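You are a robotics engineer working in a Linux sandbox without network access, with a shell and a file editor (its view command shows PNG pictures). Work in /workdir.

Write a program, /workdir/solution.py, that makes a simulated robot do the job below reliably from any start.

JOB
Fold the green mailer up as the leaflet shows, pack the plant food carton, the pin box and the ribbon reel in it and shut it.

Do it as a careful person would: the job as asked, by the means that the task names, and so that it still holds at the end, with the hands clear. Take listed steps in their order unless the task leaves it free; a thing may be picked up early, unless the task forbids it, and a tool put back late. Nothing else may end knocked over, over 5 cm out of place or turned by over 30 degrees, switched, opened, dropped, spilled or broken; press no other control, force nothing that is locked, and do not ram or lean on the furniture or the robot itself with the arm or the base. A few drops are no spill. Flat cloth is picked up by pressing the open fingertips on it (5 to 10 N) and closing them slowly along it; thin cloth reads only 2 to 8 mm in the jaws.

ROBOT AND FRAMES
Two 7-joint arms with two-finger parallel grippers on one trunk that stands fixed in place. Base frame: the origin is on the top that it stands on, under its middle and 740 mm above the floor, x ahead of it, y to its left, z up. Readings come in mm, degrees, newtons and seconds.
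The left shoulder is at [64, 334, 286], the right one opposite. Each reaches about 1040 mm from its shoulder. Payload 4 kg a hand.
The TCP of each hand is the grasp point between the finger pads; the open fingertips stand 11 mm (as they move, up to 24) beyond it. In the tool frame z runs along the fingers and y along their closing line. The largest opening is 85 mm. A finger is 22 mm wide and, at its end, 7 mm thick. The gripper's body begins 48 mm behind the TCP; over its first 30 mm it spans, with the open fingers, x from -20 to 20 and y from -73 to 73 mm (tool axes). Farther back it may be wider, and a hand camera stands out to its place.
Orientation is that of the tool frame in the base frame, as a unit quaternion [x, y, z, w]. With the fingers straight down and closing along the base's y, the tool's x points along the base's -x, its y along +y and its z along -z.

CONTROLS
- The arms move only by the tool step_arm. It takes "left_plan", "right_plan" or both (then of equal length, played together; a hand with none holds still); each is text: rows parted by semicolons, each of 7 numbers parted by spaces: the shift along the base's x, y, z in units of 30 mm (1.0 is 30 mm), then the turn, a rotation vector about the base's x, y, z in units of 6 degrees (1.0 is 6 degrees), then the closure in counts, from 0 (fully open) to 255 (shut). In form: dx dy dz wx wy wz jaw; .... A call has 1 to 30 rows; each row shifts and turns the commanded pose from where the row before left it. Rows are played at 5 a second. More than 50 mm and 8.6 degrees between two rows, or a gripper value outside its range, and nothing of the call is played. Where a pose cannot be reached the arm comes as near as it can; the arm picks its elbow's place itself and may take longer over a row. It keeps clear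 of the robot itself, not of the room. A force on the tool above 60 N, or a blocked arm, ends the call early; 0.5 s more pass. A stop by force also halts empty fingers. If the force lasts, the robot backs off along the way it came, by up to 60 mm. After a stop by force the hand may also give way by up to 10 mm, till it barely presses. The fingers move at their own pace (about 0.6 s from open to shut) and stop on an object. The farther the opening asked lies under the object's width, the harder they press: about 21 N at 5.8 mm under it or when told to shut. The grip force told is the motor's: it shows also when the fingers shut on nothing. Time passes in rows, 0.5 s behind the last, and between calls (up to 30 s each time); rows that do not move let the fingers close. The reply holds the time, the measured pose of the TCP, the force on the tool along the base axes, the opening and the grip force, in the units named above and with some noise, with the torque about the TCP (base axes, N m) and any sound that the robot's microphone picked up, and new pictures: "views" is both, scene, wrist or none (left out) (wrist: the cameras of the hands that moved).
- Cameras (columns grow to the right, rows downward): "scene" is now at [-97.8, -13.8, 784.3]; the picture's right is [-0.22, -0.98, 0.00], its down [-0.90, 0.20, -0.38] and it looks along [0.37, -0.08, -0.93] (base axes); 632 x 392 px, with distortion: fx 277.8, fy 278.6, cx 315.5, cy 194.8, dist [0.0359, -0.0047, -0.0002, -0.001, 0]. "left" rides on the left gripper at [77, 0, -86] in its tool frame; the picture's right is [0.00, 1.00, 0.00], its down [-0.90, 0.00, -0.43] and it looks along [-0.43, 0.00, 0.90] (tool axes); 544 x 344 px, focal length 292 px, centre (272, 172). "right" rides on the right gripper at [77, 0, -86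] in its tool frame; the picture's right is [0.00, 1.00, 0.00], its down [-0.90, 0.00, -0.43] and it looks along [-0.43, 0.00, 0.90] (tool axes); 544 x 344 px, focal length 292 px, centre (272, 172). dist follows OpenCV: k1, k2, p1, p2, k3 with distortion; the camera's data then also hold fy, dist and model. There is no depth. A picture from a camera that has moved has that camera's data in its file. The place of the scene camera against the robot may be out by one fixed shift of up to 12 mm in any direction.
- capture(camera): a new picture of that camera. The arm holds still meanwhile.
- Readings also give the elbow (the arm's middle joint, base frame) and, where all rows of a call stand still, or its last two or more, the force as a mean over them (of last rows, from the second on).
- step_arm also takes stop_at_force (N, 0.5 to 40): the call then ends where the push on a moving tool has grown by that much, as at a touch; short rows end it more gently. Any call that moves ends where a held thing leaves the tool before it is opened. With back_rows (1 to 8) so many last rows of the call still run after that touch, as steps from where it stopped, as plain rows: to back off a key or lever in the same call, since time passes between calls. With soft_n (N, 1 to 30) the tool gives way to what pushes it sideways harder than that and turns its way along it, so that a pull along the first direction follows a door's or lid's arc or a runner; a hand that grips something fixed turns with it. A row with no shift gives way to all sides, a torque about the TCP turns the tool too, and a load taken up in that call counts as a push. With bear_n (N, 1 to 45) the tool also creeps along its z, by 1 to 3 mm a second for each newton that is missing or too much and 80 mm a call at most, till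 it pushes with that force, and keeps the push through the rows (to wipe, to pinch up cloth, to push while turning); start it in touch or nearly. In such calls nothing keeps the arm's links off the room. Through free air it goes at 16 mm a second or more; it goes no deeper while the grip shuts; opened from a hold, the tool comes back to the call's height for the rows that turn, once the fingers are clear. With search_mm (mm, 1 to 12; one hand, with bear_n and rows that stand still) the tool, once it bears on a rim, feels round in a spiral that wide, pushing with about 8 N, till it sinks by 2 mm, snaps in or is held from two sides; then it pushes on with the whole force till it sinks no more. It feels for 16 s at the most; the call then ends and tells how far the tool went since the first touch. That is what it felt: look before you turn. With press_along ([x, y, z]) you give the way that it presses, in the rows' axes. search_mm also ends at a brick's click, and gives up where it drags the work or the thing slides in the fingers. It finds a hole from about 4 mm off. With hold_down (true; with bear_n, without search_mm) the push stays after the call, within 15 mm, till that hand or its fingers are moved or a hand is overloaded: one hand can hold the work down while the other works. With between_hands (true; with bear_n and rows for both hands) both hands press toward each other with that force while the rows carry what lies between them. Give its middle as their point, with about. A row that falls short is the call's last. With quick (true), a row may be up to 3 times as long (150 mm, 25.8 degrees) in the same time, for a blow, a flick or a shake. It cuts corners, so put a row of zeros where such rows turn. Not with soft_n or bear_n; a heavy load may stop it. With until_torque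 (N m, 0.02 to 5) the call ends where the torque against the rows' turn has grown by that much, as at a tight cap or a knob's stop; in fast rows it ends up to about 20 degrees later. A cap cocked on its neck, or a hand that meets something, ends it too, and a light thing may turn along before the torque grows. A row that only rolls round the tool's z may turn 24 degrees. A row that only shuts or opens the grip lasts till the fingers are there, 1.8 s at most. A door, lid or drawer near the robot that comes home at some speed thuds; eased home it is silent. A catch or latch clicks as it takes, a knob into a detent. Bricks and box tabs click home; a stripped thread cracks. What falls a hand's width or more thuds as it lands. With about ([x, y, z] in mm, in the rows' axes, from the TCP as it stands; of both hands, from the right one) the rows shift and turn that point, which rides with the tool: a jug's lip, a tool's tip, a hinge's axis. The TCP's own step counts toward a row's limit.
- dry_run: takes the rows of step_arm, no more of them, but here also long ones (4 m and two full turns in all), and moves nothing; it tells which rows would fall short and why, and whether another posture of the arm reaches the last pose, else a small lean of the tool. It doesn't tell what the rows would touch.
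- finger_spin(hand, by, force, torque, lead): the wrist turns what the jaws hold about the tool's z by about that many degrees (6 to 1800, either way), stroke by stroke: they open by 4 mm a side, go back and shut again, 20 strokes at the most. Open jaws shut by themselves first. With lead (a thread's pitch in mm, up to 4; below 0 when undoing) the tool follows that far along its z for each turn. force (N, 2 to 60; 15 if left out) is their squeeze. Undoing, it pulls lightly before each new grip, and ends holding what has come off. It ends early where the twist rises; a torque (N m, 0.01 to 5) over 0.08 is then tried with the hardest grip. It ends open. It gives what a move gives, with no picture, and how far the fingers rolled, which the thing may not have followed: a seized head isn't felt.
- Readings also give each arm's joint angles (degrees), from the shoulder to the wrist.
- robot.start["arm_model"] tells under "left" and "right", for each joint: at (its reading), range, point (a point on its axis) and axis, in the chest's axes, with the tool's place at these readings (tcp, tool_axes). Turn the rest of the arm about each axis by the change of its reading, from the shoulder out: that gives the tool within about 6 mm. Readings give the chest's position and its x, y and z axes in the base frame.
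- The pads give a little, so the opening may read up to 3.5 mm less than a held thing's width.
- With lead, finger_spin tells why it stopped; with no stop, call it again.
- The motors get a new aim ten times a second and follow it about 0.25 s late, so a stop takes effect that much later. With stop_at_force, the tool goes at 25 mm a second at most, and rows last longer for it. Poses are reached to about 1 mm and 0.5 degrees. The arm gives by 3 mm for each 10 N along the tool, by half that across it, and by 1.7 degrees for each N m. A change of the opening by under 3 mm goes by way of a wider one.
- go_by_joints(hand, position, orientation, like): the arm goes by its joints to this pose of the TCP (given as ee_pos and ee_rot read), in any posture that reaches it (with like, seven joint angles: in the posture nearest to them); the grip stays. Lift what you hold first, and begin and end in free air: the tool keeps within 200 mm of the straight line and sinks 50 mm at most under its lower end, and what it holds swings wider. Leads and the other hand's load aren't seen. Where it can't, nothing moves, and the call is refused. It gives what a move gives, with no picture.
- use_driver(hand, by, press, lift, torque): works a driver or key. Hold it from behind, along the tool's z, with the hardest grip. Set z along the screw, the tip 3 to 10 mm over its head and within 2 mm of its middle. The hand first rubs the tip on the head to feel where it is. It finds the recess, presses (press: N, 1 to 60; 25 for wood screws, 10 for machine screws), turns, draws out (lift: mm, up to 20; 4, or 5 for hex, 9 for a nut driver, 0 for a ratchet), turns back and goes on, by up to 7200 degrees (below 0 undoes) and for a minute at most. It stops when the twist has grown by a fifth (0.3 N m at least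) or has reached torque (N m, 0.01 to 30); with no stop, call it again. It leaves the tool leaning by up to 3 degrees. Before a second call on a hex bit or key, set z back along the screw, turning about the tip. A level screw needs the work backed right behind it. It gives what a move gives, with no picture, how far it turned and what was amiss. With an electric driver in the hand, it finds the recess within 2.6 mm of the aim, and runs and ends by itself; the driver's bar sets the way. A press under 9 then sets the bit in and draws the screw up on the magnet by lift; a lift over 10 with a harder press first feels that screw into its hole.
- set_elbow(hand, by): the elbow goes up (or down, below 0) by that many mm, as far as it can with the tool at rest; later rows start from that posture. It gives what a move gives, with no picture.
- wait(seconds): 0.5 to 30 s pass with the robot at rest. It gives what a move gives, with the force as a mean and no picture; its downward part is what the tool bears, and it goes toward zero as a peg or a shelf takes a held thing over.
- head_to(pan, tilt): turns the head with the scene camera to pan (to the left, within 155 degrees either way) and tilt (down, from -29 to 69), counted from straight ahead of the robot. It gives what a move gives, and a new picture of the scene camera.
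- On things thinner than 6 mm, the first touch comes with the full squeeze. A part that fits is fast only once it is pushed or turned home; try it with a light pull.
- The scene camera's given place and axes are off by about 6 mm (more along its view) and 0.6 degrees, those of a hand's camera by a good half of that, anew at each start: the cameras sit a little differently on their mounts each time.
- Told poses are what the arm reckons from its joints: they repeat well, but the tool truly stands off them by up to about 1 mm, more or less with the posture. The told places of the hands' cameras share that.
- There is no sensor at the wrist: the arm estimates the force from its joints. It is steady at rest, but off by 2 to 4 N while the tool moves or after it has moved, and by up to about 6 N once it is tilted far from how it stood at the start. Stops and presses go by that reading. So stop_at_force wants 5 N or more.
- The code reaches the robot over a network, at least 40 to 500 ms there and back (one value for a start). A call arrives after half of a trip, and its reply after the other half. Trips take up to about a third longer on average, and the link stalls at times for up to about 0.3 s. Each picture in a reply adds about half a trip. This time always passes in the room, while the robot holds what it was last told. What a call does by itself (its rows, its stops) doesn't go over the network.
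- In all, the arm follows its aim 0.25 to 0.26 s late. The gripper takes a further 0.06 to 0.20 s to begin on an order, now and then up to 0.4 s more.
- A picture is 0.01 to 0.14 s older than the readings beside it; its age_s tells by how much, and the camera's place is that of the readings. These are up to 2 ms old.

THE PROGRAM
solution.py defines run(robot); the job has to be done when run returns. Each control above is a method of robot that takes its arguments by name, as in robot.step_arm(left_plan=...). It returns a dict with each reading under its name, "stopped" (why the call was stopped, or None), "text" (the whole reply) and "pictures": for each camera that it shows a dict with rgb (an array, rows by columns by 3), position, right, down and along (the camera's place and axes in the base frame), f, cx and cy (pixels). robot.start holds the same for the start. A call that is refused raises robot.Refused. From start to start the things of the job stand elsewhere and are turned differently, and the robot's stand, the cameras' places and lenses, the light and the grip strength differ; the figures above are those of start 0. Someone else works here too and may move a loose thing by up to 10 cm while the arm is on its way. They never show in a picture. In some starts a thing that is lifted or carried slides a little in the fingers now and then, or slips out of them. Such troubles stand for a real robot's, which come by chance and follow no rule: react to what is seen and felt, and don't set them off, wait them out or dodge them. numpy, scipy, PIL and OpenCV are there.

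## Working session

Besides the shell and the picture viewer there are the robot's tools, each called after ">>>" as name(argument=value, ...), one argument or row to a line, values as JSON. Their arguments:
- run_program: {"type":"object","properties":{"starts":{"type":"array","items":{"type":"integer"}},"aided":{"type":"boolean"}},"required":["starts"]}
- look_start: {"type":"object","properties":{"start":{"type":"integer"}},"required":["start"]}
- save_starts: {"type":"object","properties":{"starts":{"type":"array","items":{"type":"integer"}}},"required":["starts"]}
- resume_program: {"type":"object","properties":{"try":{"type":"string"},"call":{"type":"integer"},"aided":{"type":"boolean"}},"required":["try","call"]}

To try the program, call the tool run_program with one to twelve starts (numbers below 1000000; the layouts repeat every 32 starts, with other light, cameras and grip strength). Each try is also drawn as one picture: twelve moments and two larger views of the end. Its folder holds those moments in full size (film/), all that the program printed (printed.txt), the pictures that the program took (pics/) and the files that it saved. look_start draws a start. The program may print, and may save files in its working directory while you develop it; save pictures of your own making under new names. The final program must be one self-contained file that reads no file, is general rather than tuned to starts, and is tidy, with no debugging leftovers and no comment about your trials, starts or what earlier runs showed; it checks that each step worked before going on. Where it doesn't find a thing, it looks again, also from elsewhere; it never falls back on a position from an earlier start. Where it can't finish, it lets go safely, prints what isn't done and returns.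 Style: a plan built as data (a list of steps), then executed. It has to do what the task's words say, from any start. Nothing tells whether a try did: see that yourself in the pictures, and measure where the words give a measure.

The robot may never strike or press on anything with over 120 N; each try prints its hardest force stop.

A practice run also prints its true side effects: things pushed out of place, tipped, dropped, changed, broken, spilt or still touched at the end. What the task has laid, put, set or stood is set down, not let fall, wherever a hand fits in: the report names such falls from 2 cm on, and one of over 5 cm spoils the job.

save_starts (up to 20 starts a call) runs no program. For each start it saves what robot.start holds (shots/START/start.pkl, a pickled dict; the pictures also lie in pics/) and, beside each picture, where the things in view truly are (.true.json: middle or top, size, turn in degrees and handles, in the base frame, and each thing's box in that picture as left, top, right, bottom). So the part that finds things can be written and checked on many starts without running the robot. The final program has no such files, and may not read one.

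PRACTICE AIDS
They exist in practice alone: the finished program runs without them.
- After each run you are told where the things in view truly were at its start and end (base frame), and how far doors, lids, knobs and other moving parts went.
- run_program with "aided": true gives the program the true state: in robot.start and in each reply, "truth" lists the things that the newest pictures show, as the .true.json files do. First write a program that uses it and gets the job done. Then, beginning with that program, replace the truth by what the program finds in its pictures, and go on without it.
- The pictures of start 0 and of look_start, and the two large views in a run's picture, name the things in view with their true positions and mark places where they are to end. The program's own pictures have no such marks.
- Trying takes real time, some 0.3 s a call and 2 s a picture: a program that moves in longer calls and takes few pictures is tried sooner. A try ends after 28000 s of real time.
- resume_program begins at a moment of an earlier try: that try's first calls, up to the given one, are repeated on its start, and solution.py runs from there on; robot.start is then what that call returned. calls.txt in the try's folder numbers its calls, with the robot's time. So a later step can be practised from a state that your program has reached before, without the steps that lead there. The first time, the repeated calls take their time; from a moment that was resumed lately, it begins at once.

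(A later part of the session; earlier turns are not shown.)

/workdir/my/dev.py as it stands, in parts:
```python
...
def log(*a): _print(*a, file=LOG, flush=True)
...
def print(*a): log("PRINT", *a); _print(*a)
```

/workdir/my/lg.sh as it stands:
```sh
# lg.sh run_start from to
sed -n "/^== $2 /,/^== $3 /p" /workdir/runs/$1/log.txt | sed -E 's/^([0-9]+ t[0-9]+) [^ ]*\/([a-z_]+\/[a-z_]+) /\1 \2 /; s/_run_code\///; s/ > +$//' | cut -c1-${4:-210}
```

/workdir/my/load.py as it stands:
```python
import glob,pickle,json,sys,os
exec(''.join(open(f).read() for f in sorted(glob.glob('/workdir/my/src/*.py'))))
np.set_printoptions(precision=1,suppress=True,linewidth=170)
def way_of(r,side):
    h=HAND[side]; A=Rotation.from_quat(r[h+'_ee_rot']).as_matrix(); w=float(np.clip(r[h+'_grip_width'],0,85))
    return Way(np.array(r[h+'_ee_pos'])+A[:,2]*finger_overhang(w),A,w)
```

```bash
cd /workdir && cat my/src/e_moves.py; cat my/dev.py
```

```text
# ---------------------------------------------------------------- hand movements
# Each function gives waypoints in the mailer's frame, or a list of strokes made of such
# waypoints, for the hand of side s. Card springs back, so flaps are bent well past square.

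Flap = namedtuple("Flap", "hinge out length axes")


def extent(axes, direction, width=0):
    """How far the fingers' ends stand out from their middle in a direction."""
    return 11 * abs(axes[:, 0] @ direction) + (6 + width / 2) * abs(axes[:, 1] @ direction)


def off_contact(axes, normal):
    """From where shut fingers touch a face with this normal to the middle of their ends."""
    return axes[:, :2] @ (vec(11, 6) * np.tanh(8 * normal @ axes[:, :2]))


def watching(s, roll=0):
    return Way(vec(135 * s, -45, 215), leaning(6, 0, roll * s - 90), 85)


def holding_down(x, y, lean, width):
    axes = leaning(lean)
    down = Way(vec(x, y, 3 + extent(axes, UP)), axes, width)
    return [down.shifted(z=107), down.shifted(z=12), down.shifted(z=-8, rows=4)]


def feeling_edge(flap):
    return [at_edge(flap, flap.length + 8, 100), at_edge(flap, flap.length + 8, 12),
            at_edge(flap, flap.length + 6, -2, 3), at_edge(flap, flap.length - 4, -2, 4)]


def lifting_edge(flap, radius, top):
    """Push on the flap's edge and take it up by friction."""
    return [at_edge(flap, radius * cosd(a), (radius + 2) * sind(a) - 2)
            for a in (0, 3, 7, 12, *np.linspace(18, top, 7))]


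def at_edge(flap, distance, height, rows=1):
    tip = flap.hinge + flap.out * (distance + extent(flap.axes, flap.out)) + UP * (height + extent(flap.axes, UP))
    return Way(tip, flap.axes, 0, rows)


def behind_flap(flap, angle, radius, rows=1):
    normal = flap.out * sind(angle) - UP * cosd(angle)
    tip = (flap.hinge + 1.5 * (UP + normal) + radius * (flap.out * cosd(angle) + UP * sind(angle))
           + off_contact(flap.axes, normal if angle > 90 else flap.out))
    tip[2] = max(tip[2], extent(flap.axes, UP) + 4)
    return Way(tip, flap.axes, 0, rows)


def bending_over(lifted, flap, angle, seconds):
    """Go round behind a lifted flap, push it over to the angle, hold it there and let it come back."""
    length, radius = flap.length, flap.length - 13
    there = [behind_flap(lifted, 65, length + 8), behind_flap(lifted, 45, length + 14),
             behind_flap(flap, 45, length + 14), behind_flap(flap, 9, length + 10), behind_flap(flap, 12, length - 6)]
    there += [behind_flap(flap, a, radius + np.interp(a, [20, 70, 100], [3, -6, 0])) for a in np.linspace(22, angle, 12)]
    back = [behind_flap(flap, a, radius) for a in np.linspace(angle, 0.6 * angle - 8, 5)[1:]]
    return [there, [behind_flap(flap, angle, radius, 5 * seconds)],
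            back + [behind_flap(flap, 0.6 * angle - 12, length + 25)]]


def front_wall_flap(s, x=22, lean=0):
    return Flap(vec(x * s, -56.5, 0), vec(0, -1, 0), 69, leaning(lean, lean * s))


def inner_wall_flap(s):
    return Flap(vec(169.2 * s, 0, 0), vec(s, 0, 0), 66, leaning(22))


def back_ear_flap(s, y=79, outward=0):
    return Flap(vec(90 * s, y, 0), vec(s, 0, 0), 50.5, leaning(30, outward * s))


def sweeping_front_ear(s, angle=158):
    axes = leaning(10)

    def at(a, rows=1):
        normal = vec(s * sind(a), -cosd(a), 0)
        hinge = vec(90 * s, np.interp(a, [40, 90, 150], [-57, -62, -70]), np.interp(a, [15, 45], [22, 35]))
        tip = hinge + np.interp(a, [0, 60, 120], [41, 44, 38]) * vec(s * cosd(a), sind(a), 0)
        return Way(tip + 1.5 * normal + off_contact(axes, normal) * vec(1, 1, 0), axes, 0, rows)

    before = Way(vec(131 * s, -122, 22), axes)
    return [[before.shifted(z=80), before] + [at(a) for a in np.linspace(-10, 45, 6)],
            [at(a) for a in np.linspace(55, angle, 10)] + [at(angle, 18)],
            [at(a) for a in np.linspace(angle, 80, 5)[1:]] + [at(80).shifted(z=75)]]


def righting_front_wall(s, further=0.0):
    def at(y, z, rows=1):
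        return Way(vec(75 * s, y, z), leaning(10), 0, rows)

    return [[at(-122, 100), at(-122, 44), at(-76, 46), at(-67 + further, 46, 3)], [at(-85, 50), at(-90, 100)]]


def taking_back_ear(s):
    pinch = Way(vec(91 * s, 92, 26), leaning(25))
    return [pinch.shifted(z=70, width=40), pinch.but(width=40), pinch.but(rows=4), pinch.but(rows=2)]


def raising_back_wall(s, start=0.0, angle=84.5):
    """The wall is pushed up by the rear edge of its folded ear."""
    def at(a, push, rows=1):
        axes = leaning(np.interp(a, [0, 60], [3, 18]))
        along, above = 65 - push, np.interp(a, [30, 80], [17, 25])
        contact = vec(90.5 * s, 56.5 + along * cosd(a) - above * sind(a), 1.5 + along * sind(a) + above * cosd(a))
        return Way(contact - 11 * axes[:, 0], axes, 0, rows)

    return [[at(start, -10).shifted(z=75), at(start, -10), at(start, 4, 3)],
            [at(a, 6) for a in np.linspace(start + 5, angle, 18)]]


def leaving_floor(s):
    return [[Way(vec(23 * s, 0, 20), leaning(12), 50), Way(vec(30 * s, 0, 50), leaning(15), 40),
             Way(vec(50 * s, 0, 90), leaning(15), 30), taking_raised_ear(s)[0]]]


def taking_raised_ear(s):
    pinch = Way(vec(90 * s, 26, 4.5), leaning(17))
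    return [pinch.shifted(0, -25, 85, width=30), pinch.shifted(z=5, width=30),
            pinch.shifted(z=4, width=10, rows=2), pinch.but(width=10, rows=2), pinch.but(rows=3)]


def astride_side(s, x, z, outward=0.0, width=0.0, lean=28.0, rows=1):
    """The inner finger's end is at (x, z); the outer finger is outside the side wall."""
    inner = vec(s * x, 8, z + 11 * sind(lean))
    return Way(inner + vec(s * cosd(outward), 0, -sind(outward)) * width / 2, leaning(lean, s * outward), width, rows)


def raising_side(s):
    """Get under the inner wall and stand the outer wall up by it."""
    def under(wall, flap, width):
        crease = vec(93.2, 1.5) + 76 * vec(cosd(wall), sind(wall))
        along = vec(cosd(wall + flap), sind(wall + flap))
        x, z = crease + (48 * along if wall + flap > 65 else 66 * along - 18 * vec(cosd(65), sind(65)))
        return astride_side(s, x + 8, z - 6, 25, width, np.interp(wall, [30, 90], [18, 28]))

    stages = ((0, 25, 0), (0, 33, 0), (0, 42, 0), (0, 50, 5), (5, 55, 15), (12, 60, 25), (20, 60, 35),
              (30, 60, 45), (42, 60, 58), (54, 60, 58), (66, 60, 62), (78, 60, 70), (88, 65, 76))
    return [[astride_side(s, 246, z, 25, 0, 18) for z in (100, 9)] + [under(*stage) for stage in stages],
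            [astride_side(s, x, z, 25, width) for x, z, width in ((42, 80, 74), (41, 78, 60), (42, 76, 58))]]


def raising_sprung_side(s):
    """Stand up a side wall that has been folded and has sprung half open."""
    return [[astride_side(s, x, z, 25, 58) for x, z in ((125, 120), (113, 97), (95, 85), (73, 78), (42, 76))]]


def rolling_side_in(s):
    """Roll the inner wall over the ears and down, till its tabs are over their slots."""
    def rolled(angle, radius):
        outward = np.interp(angle, [190, 225, 250], [25, 8, 0])
        x = 86.2 + radius * cosd(angle) + 1.5 * sind(angle)
        z = 71 + radius * sind(angle) - 1.5 * cosd(angle) - 5 * abs(sind(angle))
        return astride_side(s, x, z, outward, (96.5 - x) / cosd(outward))

    return [[rolled(angle, 48) for angle in (183, 192, 205)],
            [rolled(angle, 50) for angle in (218, 230, 242, 252, 259, 265, 268)],
            [astride_side(s, 85.7, 20, 0, 8, rows=rows) for rows in (1, 3)]]


def pushing_side_home(s, pinch):
    """The palm pushes the tabs into their slots; the jaws keep the opening that they have."""
    def astride(*stations):
        return [astride_side(s, 90.2 - width / 2, z, 0, width, rows=rows) for z, width, rows in stations]

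    return [astride((10, pinch, 2), (-8, pinch, 7), (-8, pinch, 4)),
            astride((6, pinch, 2), (8, 30, 3), (40, 30, 1)) + [astride_side(s, 75, 95, 0, 30).shifted(y=-30)]]


def seating_side(s):
    top = Way(vec(87.5 * s, -20, 68), leaning(22))
    return [[top.shifted(z=35), top.shifted(z=16), top.but(rows=5)], [top.shifted(z=12, rows=2), top.shifted(z=35)]]


def taking_side_wall(s, y):
    pinch = Way(vec(89.7 * s, y, 45), leaning(25))
    return [pinch.shifted(0, -20, 55, width=30), pinch.but(width=30), pinch.but(rows=4), pinch.shifted(z=-4, rows=2)]


def leaning_on_side_wall(s):
    """One finger of the open hand rests on the wall; the rest of the hand is clear of the lid."""
    rest = Way(vec(91 * s, 0, 66) + 40 * vec(s * cosd(28), 0, -sind(28)), leaning(10, 28 * s), 80)
    return [rest.shifted(z=44), rest.shifted(z=14), rest.but(rows=4)]


def sweeping_wing(s, lid_y=69.0, lift=True):
    """lid_y is where the lid stands at the height of the wing's tip."""
    def at(a, radius, rows=1):
        tip = vec(s * (82 + radius * cosd(a) + np.interp(a, [110, 150], [7, 0])),
                  lid_y - radius * sind(a) + np.interp(a, [40, 118, 175], [7, -8.5, -1]), 122)
        return Way(tip, leaning(35), 0, rows)

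    if lift:
        start = [[at(0, 80), at(0, 63), at(0, 54, 3)], [at(a, 54) for a in (5, 10, 16, 23, 30, 40, 50, 60)]]
    else:
        start = [[at(0, 80), at(0, 46), at(30, 46), at(55, 48)]]
    return start + [[at(70, 50), at(85, 46)] + [at(a, 44) for a in (100, 115, 130, 145)],
                    [at(160, 44), at(175, 44), at(175, 44, 15)],
                    [at(a, 44) for a in (150, 125, 100, 80)] + [at(60, 80)]]


def across(s, lean):
    """Axes of a hand whose jaws close along the mailer's Y."""
    return leaning(lean, 0, 90 + 90 * s)


def bending_tuck(s, hinge_y=63.7, lid=-7.0):
    """Pinch the upright tuck flap and bend it forward; lid is the lid's forward lean."""
    def at(lean, fold, width=0, height=37, rows=1):
        tip = (vec(25 * s, hinge_y, 70) + 109.6 * vec(0, -sind(lean), cosd(lean))
               + height * vec(0, -sind(lean + fold), cosd(lean + fold)))
        return Way(tip, across(s, lean + fold), width, rows)

    return [[at(lid, -lid, 60, 90), at(lid, -lid, 60), at(lid, -lid, rows=4)],
            [at(*angles) for angles in np.linspace((lid, -lid), (-25, 82), 8)] + [at(-25, 82, rows=8)],
            [at(-15, 62), at(-5, 42), at(-5, 42, 30, rows=3), at(-5, 42, 30, 90)]]


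def on_lid(s, y, z, lean, width, rows=1):
    """The front finger's end is at (y, z)."""
    return Way(vec(10 * s, y, z) + width / 2 * vec(0, cosd(lean), sind(lean)), across(s, lean), width, rows)


def shutting_lid(s):
    """The rear finger pushes the lid down while the front one steers the tuck behind the front wall."""
    strokes = (((30, 265, 10, 0), (100, 250, 10, 0), (100, 172, 10, 0)),
               ((70, 174, 8, 0), (35, 168, 4, 20)),
               ((5, 155, 0, 45), (-20, 140, 0, 55), (-45, 138, 0, 55), (-66, 136, 0, 55)),
               ((-63, 126, 6, 56), (-57, 116, 12, 56), (-51, 107, 18, 54), (-44, 99, 23, 52)),
               ((-46, 90, 27, 52), (-48, 80, 31, 52)),
               ((-49, 78, 20, 52), (-50, 77, 10, 52), (-50, 76, 0, 52)),
               ((-50, 71, 0, 52, 3),),
               ((-50, 100, 0, 52),))
    return [[on_lid(s, *station) for station in stroke] for stroke in strokes]


def pressing_lid(s):
    return [[on_lid(s, -40, z, 0, 0, rows) for z, rows in ((100, 3), (80, 1), (70.5, 3), (70.5, 12))],
            [on_lid(s, -40, 130, 0, 0)]]


def opened(way, width):
    """The same place of the hand with the jaws this far open."""
    return way.backed(finger_overhang(way.width) - finger_overhang(width), width=width, squeeze=False)


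def gripping(good, lean):
    """The hold on a good, in a frame under its middle that has X toward the hand's camera."""
    return Way(UP * (3.5 + 11 * abs(sind(lean))), turn([0, lean, 0]) @ hanging(0), good.width, 1, True)


def reaching_for(grip):
    open_hand = grip.but(width=min(grip.width + 28, 85), squeeze=False)
    return [open_hand.backed(distance) for distance in (110, 65, 24, 0)]


def lowering_in(good, lean, camera_bearing, height):
    grip = gripping(good, lean).at(vec(0, 1, camera_bearing))
    return [grip.shifted(y=-26, z=105), grip.shifted(y=-3, z=80), grip.shifted(z=height + 14), grip.shifted(z=height - 1)]


def standing_aside(s):
    """Places (base frame) at which a hand is out of the way and sees its side of the bench."""
    return [Way(vec(x, y * s, 370), turn([0, 18, 0]) @ hanging(0), 85) for x, y in ((410, 450), (350, 330), (290, 240))]


def joined(*stroke_lists):
    return [way for strokes in stroke_lists for stroke in strokes for way in stroke]




# ================================================================ development wrapper
import base64, pickle, time, traceback, zlib
LOG = open("log.txt", "w")
D = {"n": 0, "T": {}, "P": {}, "job": None, "looks": [], "states": {}}
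def log(*a): _print(*a, file=LOG, flush=True)
def f3(v): return "(" + ",".join(str(int(round(x))) for x in v) + ")"
def my_name(n):
    n = n.replace("green mailer ", "").replace("lid wing", "wing").replace("tuck flap", "tuck")
    return n.replace("left", "@").replace("right", "left").replace("@", "right")
def short(n): return "".join(w[0] for w in n.split()).upper()
def true_mailer():
    if "green mailer" not in D["T"]: return None
    t = D["T"]["green mailer"]
    return Mailer((*t["centre"][:2], t["yaw"]), {my_name(n): x["now"] for n, x in D["T"].items() if "now" in x})
def changes(reply):
    o = ""
    for t in reply.get("truth") or []:
        n = t["name"]; D["T"][n] = t
        if "now" in t: k, v = short(my_name(n)), vec(t["now"])
        elif "centre" in t: k, v = "@" + n.split()[0][:3], vec(*t["centre"], t.get("yaw", 0), t.get("tilt", 0))
        else: continue
        if np.abs(v - D["P"].get(k, 0)).max() > 1.9: o += f" {k}={f3(v)[1:-1]}"; D["P"][k] = v
    return o
_call = Rig.call
def call(self, control, **kw):
    reply = _call(self, control, **kw); D["n"] += 1; job = D["job"]; o = changes(reply)
    if control == "dry_run": log(D["n"], "DRY", reply.get("text", "")[:300].replace("\n", " ")); return reply
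    D.setdefault("arm", []).append((D["n"], {k: v for k, v in reply.items() if k not in ("pictures", "truth", "text")}))
    if {"fold_side", "seat_sides"} & {f.name for f in traceback.extract_stack()} and (t := true_mailer()) and control != "capture":
        k = 1 if "left_plan" in kw else -1; a, b, c = np.cumsum([t[n] for n in SIDE_WALL[k]])
        if c > 250: o = f" [{a:.1f} {b - a:.1f} {c - b:.1f} tabX {93.2 + 69 * cosd(a) + 7 * cosd(b) + 68 * cosd(c):.1f} z {1.5 + 69 * sind(a) + 7 * sind(b) + 68 * sind(c):.1f}]"
    if control != "capture":
        tag = "/".join(f.name for f in traceback.extract_stack()[:-2] if f.name not in ("play", "follow", "move", "<module>", "accomplish", "run", "main", "wrapped"))[-34:]
        s = f"{D['n']} t{reply['clock']:.0f} {tag}"
        for side, h in HAND.items():
            F = self.reading(side, "wrist_force") @ about_z(job.mailer.place[2]); m = self.measured(side).seen_from(job.mailer.place)
            if h + "_plan" in kw: s += f" | {h[0]} {f3(m.tip)} F{f3(F)} w{m.width:.0f}" + (f" ({m.width:.1f} g{self.reading(side, 'gripper_force'):.0f})" if 8 < m.width < 13 else "")
            elif kw.get("hand") == h: s += f" | {h[0]} J {f3(m.tip - self.aim[side].seen_from(job.mailer.place).tip)} q{f3(self.reading(side, 'joint angles'))} like{f3(kw['like'][::2])}"
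            elif norm(F) > 7: s += f" | ({h[0]} F{f3(F)})"
        ex = {k: v for k, v in reply.items() if k not in self.robot.start and v and k not in ("truth", "pictures") and not any(w in k for w in ("allow a turn", "mean force", "so far", "stopped"))}
        log(s, ">", o, (reply["stopped"] or "")[:200], str(ex)[:300] if ex else "")
    elif o: log(D["n"], "see", o)
    return reply
Rig.call = call
_fit = fit_mailer
def fit_mailer(mailer, views, *a, **k):
    before = (mailer.place.copy(), mailer.angles.copy(), mailer.doubt.copy()); share = _fit(mailer, views, *a, **k); t = true_mailer()
    D["looks"].append(dict(n=D["n"], before=before, true=t and (t.place, t.angles), views=[(v.camera, v.n, v.mount.copy(), v.arms) for v in views]))
    e = np.round([*(mailer.place - t.place)[:2], wrap(mailer.place[2] - t.place[2])], 1).tolist() if t else ""
    log(f"  FIT {share:.2f} {f3(mailer.place)} err{e}", " ".join(f"{short(n)}={mailer[n]:.0f}" + (f"/{t[n]:.0f}" if t else "") for n in PANELS if (abs(mailer[n] - t[n]) > 2.5 if t else abs(mailer[n] - D["P"].get(n, 0)) > 2.5)))
    D["P"].update({n: mailer[n] for n in PANELS if abs(mailer[n] - D["P"].get(n, 0)) > 2.5})
    if TRUTH and t and not k.get("calibrate"):
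        mailer.place, mailer.angles = t.place.copy(), t.angles.copy(); return 1.0
    return share
_as_views = Worker.as_views
def as_views(self, pictures):
    views = _as_views(self, pictures)
    for i, v in enumerate(views): v.n = D["n"] - len(views) + 1 + i
    return views
Worker.as_views = as_views
_tr = Worker.close_on
def close_on(self, good, side, grip):
    log("  GRASP", good.name, HAND[side], f3(grip.tip), f3(to_polar(side, grip))); return _tr(self, good, side, grip)
Worker.close_on = close_on
_find = find_good
def find_good(good, views, *a):
    p = _find(good, views, *a); t = D["T"].get(good.name)
    log("  GOOD", good.name, None if p is None else f3(p), t and f3([*t["centre"][:2], t["yaw"]]))
    return p
find_good = find_good
def state(job):
    return dict(n=D["n"], aim={s: tuple(w) for s, w in job.rig.aim.items()}, mounts=job.mounts, mailer=job.mailer.__dict__,
                lying={g.name: p for g, p in job.lying.items()}, holds=job.holds, stack=job.stack, station=job.station, T=D["T"])
def run(robot):
    job = D["job"] = Job(robot); first = 0; changes(robot.start)
    if RES:
        first, s, c = pickle.loads(zlib.decompress(base64.b85decode(RES[min(RES, key=lambda t: abs(t - robot.start["clock"]))])))
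        D["n"], D["T"] = s["n"], s["T"]; job.rig.aim = {k: Way(*w) for k, w in s["aim"].items()}; job.mailer.__dict__ = s["mailer"]
        job.mounts, job.holds, job.stack, job.station = s["mounts"], s["holds"], s["stack"], s.get("station"); job.lying = {g: s["lying"][g.name] for g in GOODS if g.name in s["lying"]}
        job.room = Room.__new__(Room); job.room.__dict__, job.stations, job.busy = c; job.route = Route(job.room, job.stations["middle"])
    try:
        for n, step in list(enumerate(PLAN))[first:int(LAST) + first * (LAST[0] == "+")]:
            D["states"][n] = pickle.dumps(state(job)); log(f"== {n} {step.title} (call {D['n']}, cpu {time.process_time():.0f})")
            if not job.accomplish(step):
                log("FAILED", n, step.title); job.give_up(); print("Not done:", step.title); return
        D["states"][n + 1] = pickle.dumps(state(job)); log("END", n + 1, D["n"], {k: np.round(v, 1).tolist() for k, v in job.mounts.items()})
    except Exception:
        log("CRASH", traceback.format_exc()); raise
    finally:
        pickle.dump(dict(arm=D.get("arm"), states=D["states"], looks=D["looks"], common=job.room and (job.room.__dict__, job.stations, job.busy)), open("state.pkl", "wb"))
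_print = print
def print(*a): log("PRINT", *a); _print(*a)
```

```bash
cd /workdir && cat my/src/f_room.py; cat my/t7.py; cat my/t11.py; cat my/replay.py; cat my/ed.py; nproc
```

```text
# ---------------------------------------------------------------- the bench, and ways about it

CELL = 10
GROUND = np.moveaxis(np.mgrid[-500:1200:CELL, -1000:1000:CELL, 0:1][..., 0], 0, -1).astype(float)


def on_plan(plan, points):
    """What a plan of the ground says at these points."""
    cells = np.rint((points[..., :2] - GROUND[0, 0, :2]) / CELL)
    return plan[tuple(np.moveaxis(np.clip(cells, 0, np.array(plan.shape) - 1).astype(int), -1, 0))]


def distance_plan(mask):
    """How far each cell lies from a region (below 0: within it)."""
    if not mask.any():
        return np.full(mask.shape, 1e3)
    outside, inside = ndimage.distance_transform_edt(~mask), ndimage.distance_transform_edt(mask)
    return CELL * np.where(mask, 0.5 - inside, outside - 0.5)


def convex(mask):
    outline = cv2.convexHull(cv2.findNonZero(np.uint8(mask)))
    return cv2.fillConvexPoly(np.zeros(mask.shape, np.uint8), outline, 1) > 0


class Room:
    """The bench top, the things on it that are not part of the job, and the frame behind them."""

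    def __init__(self, views, blank_place):
        labels = np.array([np.where(view.hidden(GROUND, 20, PEDESTALS), UNKNOWN, view.label_at(GROUND))
                           for view in views])
        bare = ndimage.binary_opening((labels == TABLE).any(axis=0), iterations=2)
        pieces = ndimage.label(bare)[0]
        if not bare[norm(GROUND) < 700].any():
            raise Trouble("the bench is not in view")
        top = convex(np.isin(pieces, pieces[bare & (norm(GROUND) < 700)]))
        near = norm(GROUND[..., :2] - blank_place[:2]) < 330
        bare[near] |= BLANK.margin(to_local(blank_place, GROUND[near])) > -12
        other = (labels == CLUTTER).any(axis=0) & top & ~bare
        pieces, count = ndimage.label(ndimage.binary_dilation(other, iterations=12, mask=top & ~bare))
        height = np.zeros(top.shape)
        for piece in (other & (pieces == n + 1) for n in range(count)):
            if piece.sum() > 40 and distance_plan(convex(piece)).min() < -20:
                height = np.maximum(height, self.heights(convex(piece) & ~bare, blank_place))
        self.within, self.clear = -distance_plan(top), distance_plan(height > 0)
        self.points = np.vstack([GROUND[height > z] + UP * z for z in range(0, 280, 14)])
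        self.back = self.back_edge(top, height > 0)

    @staticmethod
    def heights(piece, blank_place):
        """A large thing is taken for a board that leans back from its edge that faces the blank."""
        if piece.sum() < 400:
            return 100.0 * piece
        corners = cv2.approxPolyDP(cv2.convexHull(np.float32(GROUND[piece][:, :2])), 15, True)[:, 0]
        ends = np.stack([corners, np.roll(corners, -1, axis=0)], axis=1)
        first, last = ends[np.linalg.det(ends - blank_place[:2]).argmin()]
        along, depth, _ = np.moveaxis(to_local(vec(*first, bearing(*(last - first)[::-1])), GROUND), -1, 0)
        beyond_ends = np.maximum(-along, along - norm(last - first))
        board = (depth > 0) & (depth < 210) & (beyond_ends < 8 + depth / 8)
        return np.clip(10 + 1.35 * depth, 10, 280) * (piece | board)

    @staticmethod
    def back_edge(top, taken):
        """The outward normal and the offset of the long edge at which the other things stand."""
        corners = cv2.boxPoints(cv2.minAreaRect(np.float32(GROUND[top][:, :2])))
        normal = unit(vec(*min(corners[1] - corners[0], corners[2] - corners[1], key=norm), 0))
        if not taken.any():
            return normal, np.inf
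        normal *= np.sign(normal @ (GROUND[taken].mean(axis=0) - GROUND[top].mean(axis=0)))
        return normal, (GROUND[top] @ normal).max()


class Space:
    """What one arm has to keep clear of: the room, some more points, and the other arm's balls."""

    def __init__(self, room, side, things=(), other_arm=None):
        self.room, self.side, self.other_arm = room, side, other_arm
        self.tree = cKDTree(np.vstack([room.points, *things]))

    def cost(self, ways):
        """For each waypoint: nought if the arm can be there, else by how much it cannot."""
        arm = Arm(self.side, ways)
        balls = arm.balls()
        centres, radii = balls[..., :3], balls[..., 3]
        normal, offset = self.room.back
        free = np.minimum(self.tree.query(centres, distance_upper_bound=70)[0], offset - 10 - centres @ normal)
        strain, free = arm.strain(), (free - radii).min(axis=1)
        cost = strain + 10 * shortfall(8, strain) + shortfall(free, 8) + 4 * shortfall(free, -4)
        return cost if self.other_arm is None else cost + shortfall(gap(balls, self.other_arm), 15)

    def posture(self, way):
        """Joint angles for a waypoint: the elbow up, or turned a little away from a frame that is near."""
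        arm, shoulder = Arm(self.side, [way]), SHOULDER[self.side]
        normal, offset = self.room.back
        if offset - arm.elbow[0] @ normal < 260:
            away = 12 * np.sign(np.cross(normal, arm.wrist[0] - shoulder)[2])
            arm = Arm(self.side, [way], shoulder + about_z(away) @ (arm.elbow[0] - shoulder))
        return arm.joints()[0]

    def flight(self, start, goal, roll=0.0):
        """The cost and the waypoints of the clearest of some arcs round the shoulder from one
        waypoint to another; roll is about how far the wrist is wound up at the start."""
        first, last = to_polar(self.side, start), to_polar(self.side, goal)
        first[5] = roll + wrap(first[5] - roll)
        part = np.linspace(0, 1, 3 + int(max(norm(goal.tip - start.tip) / 45, abs(last[5] - first[5]) / 16)))
        paths = []
        for lift, pull in itertools.product((-1000, 0, 60, 130, 220), (0, -70, 70)):
            polar = first + part[:, None] * (last - first)
            polar[:, 1] += pull * np.sin(np.pi * part)
            polar[:, 2] = np.maximum(polar[:, 2], max(first[2], last[2]) + lift)
            rising, sinking = (np.linspace(a, b, int(abs(b[2] - a[2]) / 45 + 0.99) + 1)[1:]
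                               for a, b in ((first, polar[0]), (polar[-1], last)))
            polar = np.vstack([rising, polar[1:], sinking])
            widths = np.linspace(start.width, goal.width, len(polar))
            paths.append([from_polar(self.side, row, goal.but(width=width)) for row, width in zip(polar, widths)])
        return min(((self.cost(path).sum(), path) for path in paths), key=lambda option: option[0] + len(option[1]))


def best_place(room, nominal, card, work):
    """The place near a nominal one that has room for these points of the card and for
    work = {side: waypoints}, with the bench under every fingertip that goes down to it."""
    spaces = {side: Space(room, side) for side in work}
    low = np.array([way.tip for ways in work.values() for way in ways if way.tip[2] < 6] + [np.zeros(3)])

    def cost(place):
        points = to_base(place, card)
        raised = np.c_[points, np.where(points[:, 2] > 15, 0, -1e3)]
        return (sum(spaces[side].cost([way.at(place) for way in ways]).max() for side, ways in work.items())
                + shortfall(on_plan(room.clear, points), 10).max() + 3 * shortfall(gap(raised, TRUNK), 12)
                + 2 * shortfall(on_plan(room.within, to_base(place, low)), 5).max()
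                + 0.1 * norm((place - nominal) * vec(1, 1, 3)))

    def improved(place):
        steps = [vec(*step) * vec(1, 1, 0.4) for step in itertools.product((0, -1, 1), repeat=3)]
        for size in (32, 32, 16, 16, 8, 8, 4):
            place = min((place + size * step for step in steps), key=cost)
        return place

    best = improved(nominal) if cost(nominal) else nominal
    if cost(best) > 20:
        best = min(best, *(improved(nominal + vec(0, 0, yaw)) for yaw in (-22, 22)), key=cost)
    return best


class Route:
    """The best ways to slide the flat blank to a goal, from everywhere on a grid."""

    MIDDLE = vec(0, 52, 0)
    OUTLINE = BLANK.edge_point[BLANK.edge_is_cut][::3]
    STEP = vec(20, 20, 15)

    def __init__(self, room, goal):
        self.room = room
        grid = np.moveaxis(np.mgrid[-9:20, -32:33, 0:24], 0, -1)
        self.nodes = self.centred(goal) + grid.reshape(-1, 3) * self.STEP
        index = np.arange(len(self.nodes)).reshape(grid.shape[:3])
        toll = np.concatenate([self.toll(nodes) for nodes in np.array_split(self.nodes, 20)])
        tails = np.concatenate([np.roll(index, step, (0, 1, 2)).ravel()
                                for step in list(itertools.product((-1, 0, 1), repeat=3))[:13]])
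        heads = np.tile(index.ravel(), 13)
        weights = self.length(self.nodes[heads] - self.nodes[tails]) * (2 + toll[heads] + toll[tails])
        self.onward = dijkstra(sparse.csr_matrix((weights, (heads, tails))), False, index[9, 32, 0], True)[1]

    @classmethod
    def centred(cls, place, sign=1):
        """The place of the blank's middle; with sign -1, the other way round."""
        return vec(*to_base(place, sign * cls.MIDDLE)[:2], place[2])

    @staticmethod
    def length(change):
        return np.hypot(norm(change[..., :2]), 3.5 * wrap(change[..., 2]))

    def toll(self, nodes):
        turned = (self.OUTLINE - self.MIDDLE) @ turn(nodes[:, 2:] * UP).transpose(0, 2, 1)
        return (0.3 * shortfall(on_plan(self.room.clear, nodes[:, None] + turned), 25).max(axis=1)
                + 0.05 * shortfall(np.minimum(on_plan(self.room.within, nodes) - 30, nodes[:, 0]), 130))

    def onward_from(self, place):
        """The places of the blank from here to the goal."""
        node, path = self.length(self.nodes - self.centred(place)).argmin(), []
        while node >= 0:
            path.append(self.centred(self.nodes[node], -1))
            node = self.onward[node]
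        return path

    def stops(self, place):
        """The places on the way that one straight stroke can reach, the farthest first."""
        here, nodes = self.centred(place), np.array([self.centred(stop) for stop in self.onward_from(place)])
        nodes[:, 2] = here[2] + wrap(nodes[:, 2] - here[2])
        allowed = np.maximum.accumulate(self.toll(np.vstack([here, nodes])))[1:] + 2
        return [self.centred(node, -1) for n, node in enumerate(nodes) if n == min(1, len(nodes) - 1) or (
            n > 1 and self.length(node - here) < 185 and self.toll(np.linspace(here, node, 6)).max() < allowed[n])][::-1]


def drag_stroke(spaces, place, goal):
    """Paths for two fingertips that drag the blank to a goal, and what is amiss with them.
    The tips slip on the card, so they have to shift and turn farther than it does."""
    axes = turn([0, 25, 0]) @ hanging(0)
    spots = BLANK.face_point[BLANK.margin(BLANK.face_point) > 18]
    pairs = np.random.default_rng(0).choice(spots, (6000, 2))
    pairs = pairs[(abs(norm(pairs[:, 0] - pairs[:, 1]) - 215) < 60)
                  & (to_base(goal, pairs[:, 0] - pairs[:, 1])[:, 1] > goal[1])]
    start, end = to_base(place, pairs), to_base(goal, pairs)
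    middle = start.mean(axis=1, keepdims=True)
    parts = np.linspace(0, 1, 5)
    tips = np.array([middle + part / 0.8 * (end.mean(axis=1, keepdims=True) - middle)
                     + (start - middle) @ about_z(part / 0.55 * (goal[2] - place[2])).T for part in parts])
    tips[..., 2] = 3 + extent(axes, UP)
    amiss = sum(shortfall(BLANK.margin(to_local(place + part * (goal - place), at.reshape(-1, 3))), 20)
                for part, at in zip(parts, tips)).reshape(-1, 2).sum(axis=1)
    amiss += shortfall(on_plan(spaces[1].room.within, tips), 15).max(axis=(0, 2))
    amiss += 0.2 * shortfall(tips[:, :, 0, 1] - tips[:, :, 1, 1], 110).max(axis=0)
    for n, side in enumerate(HAND):
        cells, cell = np.unique(np.rint(tips[:, :, n].reshape(-1, 3) / CELL), axis=0, return_inverse=True)
        amiss += spaces[side].cost([Way(tip, axes) for tip in cells * CELL])[cell].reshape(5, -1).max(axis=0)
    effort = 0.02 * norm(tips[-1] - tips[0]).max(axis=1) + 0.01 * norm(pairs.mean(axis=1) - Route.MIDDLE)
    options = []
    for pair in np.argsort(amiss + effort)[:150]:
        paths = {side: [Way(tip, axes) for tip in tips[:, pair, n]] for n, side in enumerate(HAND)}
        crowding = shortfall(gap(*(Arm(side, paths[side]).balls() for side in HAND)), 12).max()
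        options.append((amiss[pair] + crowding + effort[pair], amiss[pair] + crowding, paths))
    return min(options, key=lambda option: option[0])[1:]


"""grasp costs in all layouts (no motion)"""
import sys; A=sys.argv[1:]; sys.argv=sys.argv[:1]; __name__='x'
exec(open('/workdir/my/sim.py').read())
for st in map(int,A):
    f=Fake(st); job=D['job']=Job(f); job.room=f.room; job.mailer=f.m; job.lying={g:p for g,(p,z) in f.g.items()}; job.lay_out_work()
    box=Mailer(job.stations['packing'],OPEN_BOX); o=f"{st} "+" ".join(f3(p) for p in job.stations.values())
    for good in sorted(GOODS, key=lambda good: -on_plan(job.busy, job.lying[good])):
        p=job.lying[good]; g=job.packing_grasp(good,p,box)
        if on_plan(job.busy, to_base(p, good.rim()[0])).min() < 30 or g.cost>4:
            g=job.parking_grasp(good); d=g.put[-1]; job.lying[good]=vec(*d.tip[:2],bearing(d.axes[1,0],d.axes[0,0]))
            pc=job.space(g.side,None,good,job.arm_aside(-g.side)).cost(reaching_for(gripping(good,g.lean).at(vec(*p[:2],g.bearing)))).max()
            o+=f" | {good.name[:3]} {f3(p)}>{f3(d.tip[:2])} {HAND[g.side][0]}{g.lean} c{g.cost:.0f}"+(f" PICK{pc:.0f}" if pc>1 else "")
    _print(o,flush=True)
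"""old against new choose_angles on logged looks"""
exec(open('/workdir/my/load.py').read()); exec(open('/workdir/my/replay.py').read())
def choose_all(mailer, views, names, options):
    creases = [INDEX[name] for name in names]
    def support(angles):
        mailer.angles[creases] = angles
        matches = [match_edges(view, mailer.frames(), 4) for view in views]
        return sum(dot(edges.found * np.exp(-(edges.shift / 4) ** 2) - 0.3, np.minimum(edges.scale, 1)) for edges in matches)
    mailer.angles[creases] = max(options, key=support); mailer.doubt[creases] = 5.0
for d in sorted(glob.glob('/workdir/runs/'+sys.argv[1])):
    for step,n,m,t,V in looks(d,range(3,99)):
        names=[k for k in PANELS if m.doubt[INDEX[k]]==5.0]; shut=180-m['back wall']
        if not names: continue
        if len(names)==1: opts=list(range({8:55,12:40}.get(step,-16),125,7))
        elif names[0]=='front wall': opts=list(itertools.product(range(58, 95, 9), range(-10, 115, 12)))
        elif 'outer' in names[0]: names=names[-3:]; opts=SIDE_SHAPES
        elif t['lid']<50: opts=list(itertools.product(range(-12, 13, 6), range(0, 80, 10)))
        else: opts=[(shut - ajar, 86) for ajar in (0, *range(16, 100, 7))]+ [(shut, x) for x in range(30, 70, 12)]
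        R=[]
        for f in (choose_angles,choose_all):
            k=deepcopy(m); f(k,V,names,opts); fit_mailer(k,V); R.append(vec(*(k[x] for x in names)))
        T=vec(*(t[x] for x in names))
        if max(abs(r-T).max() for r in R)>7: print(d[-11:],step,n,names[0],'true',T.round(),'old',R[0].round(),'new',R[1].round(),flush=True)
"""exec after load.py: looks(run_dir) -> [(step, L, views)], picture files by call"""
from PIL import Image
def pic(f): p=json.load(open(f[:-3]+'json')); p['rgb']=np.array(Image.open(f).convert('RGB')); return p
def files(d):
    N=[int(l.split()[0]) for l in open(d+'/calls.txt') if l.split()[-1] in('capture','head_to')]
    return dict(zip(N,[f for f in sorted(glob.glob(d+'/pics/*.png')) if '/000_' not in f]))
def looks(d,steps=range(99)):
    S=pickle.load(open(d+'/state.pkl','rb')); F=files(d); last=None; starts={k:pickle.loads(v)['n'] for k,v in S['states'].items()}
    for L in S['looks']:
        if L['n']==last: continue
        last=L['n']; step=max(k for k,n in starts.items() if n<last)
        if step in steps:
            m=Mailer(); m.place,m.angles,m.doubt=map(np.copy,L['before']); t=Mailer()
            if L['true']: t.place,t.angles=L['true']
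            yield step,last,m,t,[View(c,pic(F[n]),mo,a) for c,n,mo,a in L['views']]
def draw(V,m,reach=4):
    ims=[]
    for v in V:
        im=cv2.resize(np.uint8(np.clip(v.rgb,0,255))[...,::-1],None,fx=2,fy=2); e=match_edges(v,m.frames(),reach); P=v.project(e.point)*2+0.5
        for p,f,s in zip(P,e.found,e.shift): cv2.circle(im,tuple(np.int32(np.rint(p)).tolist()),2,(255,255,0) if f else (0,0,255),-1)
        if v.camera=='scene': c=np.int32(v.project(to_base(m.place,vec(0,30,40)))*2)+400; im=cv2.copyMakeBorder(im,400,400,400,400,0)[c[1]-140:c[1]+140,c[0]-220:c[0]+220]
        ims.append(cv2.resize(im,(544,344),interpolation=cv2.INTER_AREA))
    return np.hstack(ims)
F={k:'/workdir/my/src/'+v+'.py' for k,v in dict(a='a_base',b='b_arm',c='c_model',d='d_vision',e='e_moves',f='f_room',g='g_job').items()}
F['dev']='/workdir/my/dev.py'; F['sim']='/workdir/my/sim.py'
def sub(f,a,b):
    f=F.get(f,f); s=open(f).read(); assert s.count(a)==1,(f,a,s.count(a)); open(f,'w').write(s.replace(a,b))
def span(f,a,z,b):
    """replace from a up to (not including) z"""
    f=F.get(f,f); s=open(f).read(); assert s.count(a)==1,(f,a,s.count(a)); i=s.index(a); j=s.index(z,i+1); open(f,'w').write(s[:i]+b+s[j:])
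2
```

```bash
cd /workdir && python3 - <<'E'
import glob,re,numpy as np
R={}
for f in sorted(glob.glob('runs/0[45]*/log.txt')):
    L=open(f).read().splitlines()
    for i,l in enumerate(L):
        if l.startswith('  GRASP'):
            name=' '.join(l.split()[1:-3]); G=[x for x in L[max(0,i-8):i] if x.startswith('  GOOD '+name)][-2:]
            o=[]
            for g in G:
                m=re.findall(r'\(([-\d,]+)\)',g)
                if len(m)==2:
                    a,b=[np.array(list(map(float,x.split(',')))) for x in m]; t=np.radians(a[2]); d=a[:2]-b[:2]
                    o.append((d@[np.cos(t),np.sin(t)], d@[-np.sin(t),np.cos(t)], (a[2]-b[2]+45)%90-45))
            if len(o)==2: R.setdefault(name,[]).append((f[5:16],np.round(o,0).astype(int).tolist()))
for k,v in R.items():
    print(k,len(v)); A=np.array([x[1] for x in v]); print(' rms',np.sqrt((A**2).mean(0)).round(1).tolist(),' max',abs(A).max(0).tolist())
    print([x for x in v if abs(np.array(x[1])[:,:2]).max()>3])
E
sh my/lg.sh 050_start9 16 17 170
```

```text
ribbon reel 30
 rms [[1.9, 1.7, 30.0], [1.5, 1.5, 30.0]]  max [[6, 4, 45], [5, 4, 45]]
[('049_start3/', [[-6, 1, 20], [-5, 2, 20]]), ('049_start7/', [[1, 4, 35], [0, 4, 35]]), ('050_start14', [[4, -1, -11], [4, -1, -11]])]
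pin box 29
 rms [[2.0, 1.7, 0.2], [1.8, 1.8, 0.3]]  max [[4, 5, 1], [4, 5, 1]]
[('049_start29', [[1, 3, 0], [2, 4, 0]]), ('049_start3/', [[-4, 3, 0], [-4, 4, 0]]), ('050_start5/', [[-1, 5, 0], [-1, 5, 0]])]
plant food carton 29
 rms [[2.2, 1.0, 0.4], [1.9, 1.2, 0.3]]  max [[6, 2, 1], [5, 2, 1]]
[('049_start26', [[-6, 0, 0], [-4, 0, 0]]), ('050_start26', [[-6, 1, 0], [-5, 0, 0]])]
== 16 pack the plant food carton (call 270, cpu 22)
271 t485 keep_hold/let_go | l (92,-26,101) F(0,0,0) w30
272 t487 travel/fly | l (136,-45,215) F(0,0,-1) w85
  FIT 0.84 (240,30,90) err[-1.8, -0.5, -0.3] LWT=83/90 LIW=96/89 RWT=83/90 RIW=96/89
276 t492 travel/fly | l (422,-168,370) F(-1,-1,-1) w85
277 DRY every row is in reach
278 t495 travel/fly | r (-531,-57,114) F(3,-1,-1) w78
279 t497 travel/fly | r J (0,0,1) q(-23,21,18,121,-8,49,6) like(-23,17,-8,6)
280 t499 travel/fly | r J (0,1,0) q(-37,21,0,120,-1,49,-2) like(-37,0,-1,-3)
  GOOD plant food carton (278,-487,140) (278,-488,140)
282 t501 pick/close_in | r (-519,-44,29) F(0,-2,0) w78
  GOOD plant food carton (277,-487,140) (278,-488,140)
  GRASP plant food carton right (278,-487,5) (-37,326,5,0,10,-4)
284 t503 close_on/close_on | r (-516,-41,5) F(2,-1,0) w78
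285 t505 close_on/close_on | r (-516,-41,30) F(2,-1,-1) w50 >  @pla=278,-487,33,140,0  
286 t512 travel/fly | r (0,-25,111) F(0,-1,0) w50 >  @pla=265,30,114,-90,0  
287 t514 travel/fly | r J (0,0,0) q(52,34,-17,98,15,60,13) like(53,-16,15,13)
288 t515 travel/fly | r J (0,0,0) q(62,33,-2,98,7,59,22) like(64,0,5,23)
289 t516 pack/transfer | r (0,-2,85) F(2,-1,0) w50 >  @pla=243,30,88,-90,0  
290 t520 transfer/put | r (1,1,9) F(1,-3,3) w50 >  @pla=239,31,12,-90,0 BW=84  
291 t523 put/release | r (0,-26,112) F(2,-1,-1) w58 >  @gre=239,29,2,90,0 @pla=237,30,11,-90,0 FW=83 LWT=86 RWT=86 LIW=93 RIW=93  
292 t527 travel/fly | l (135,-46,215) F(0,0,-1) w85 | r (-135,-45,215) F(3,-1,-1) w85
293 t529 travel/fly | r J (0,0,0) q(41,10,0,112,-5,63,-39) like(41,0,-4,-39)
  FIT 0.81 (237,29,90) err[-1.6, -0.3, -0.2] LWT=83/86 LIW=96/93 RWT=83/86 RIW=96/93
== 17 pack the pin box (call 296, cpu 24)
```

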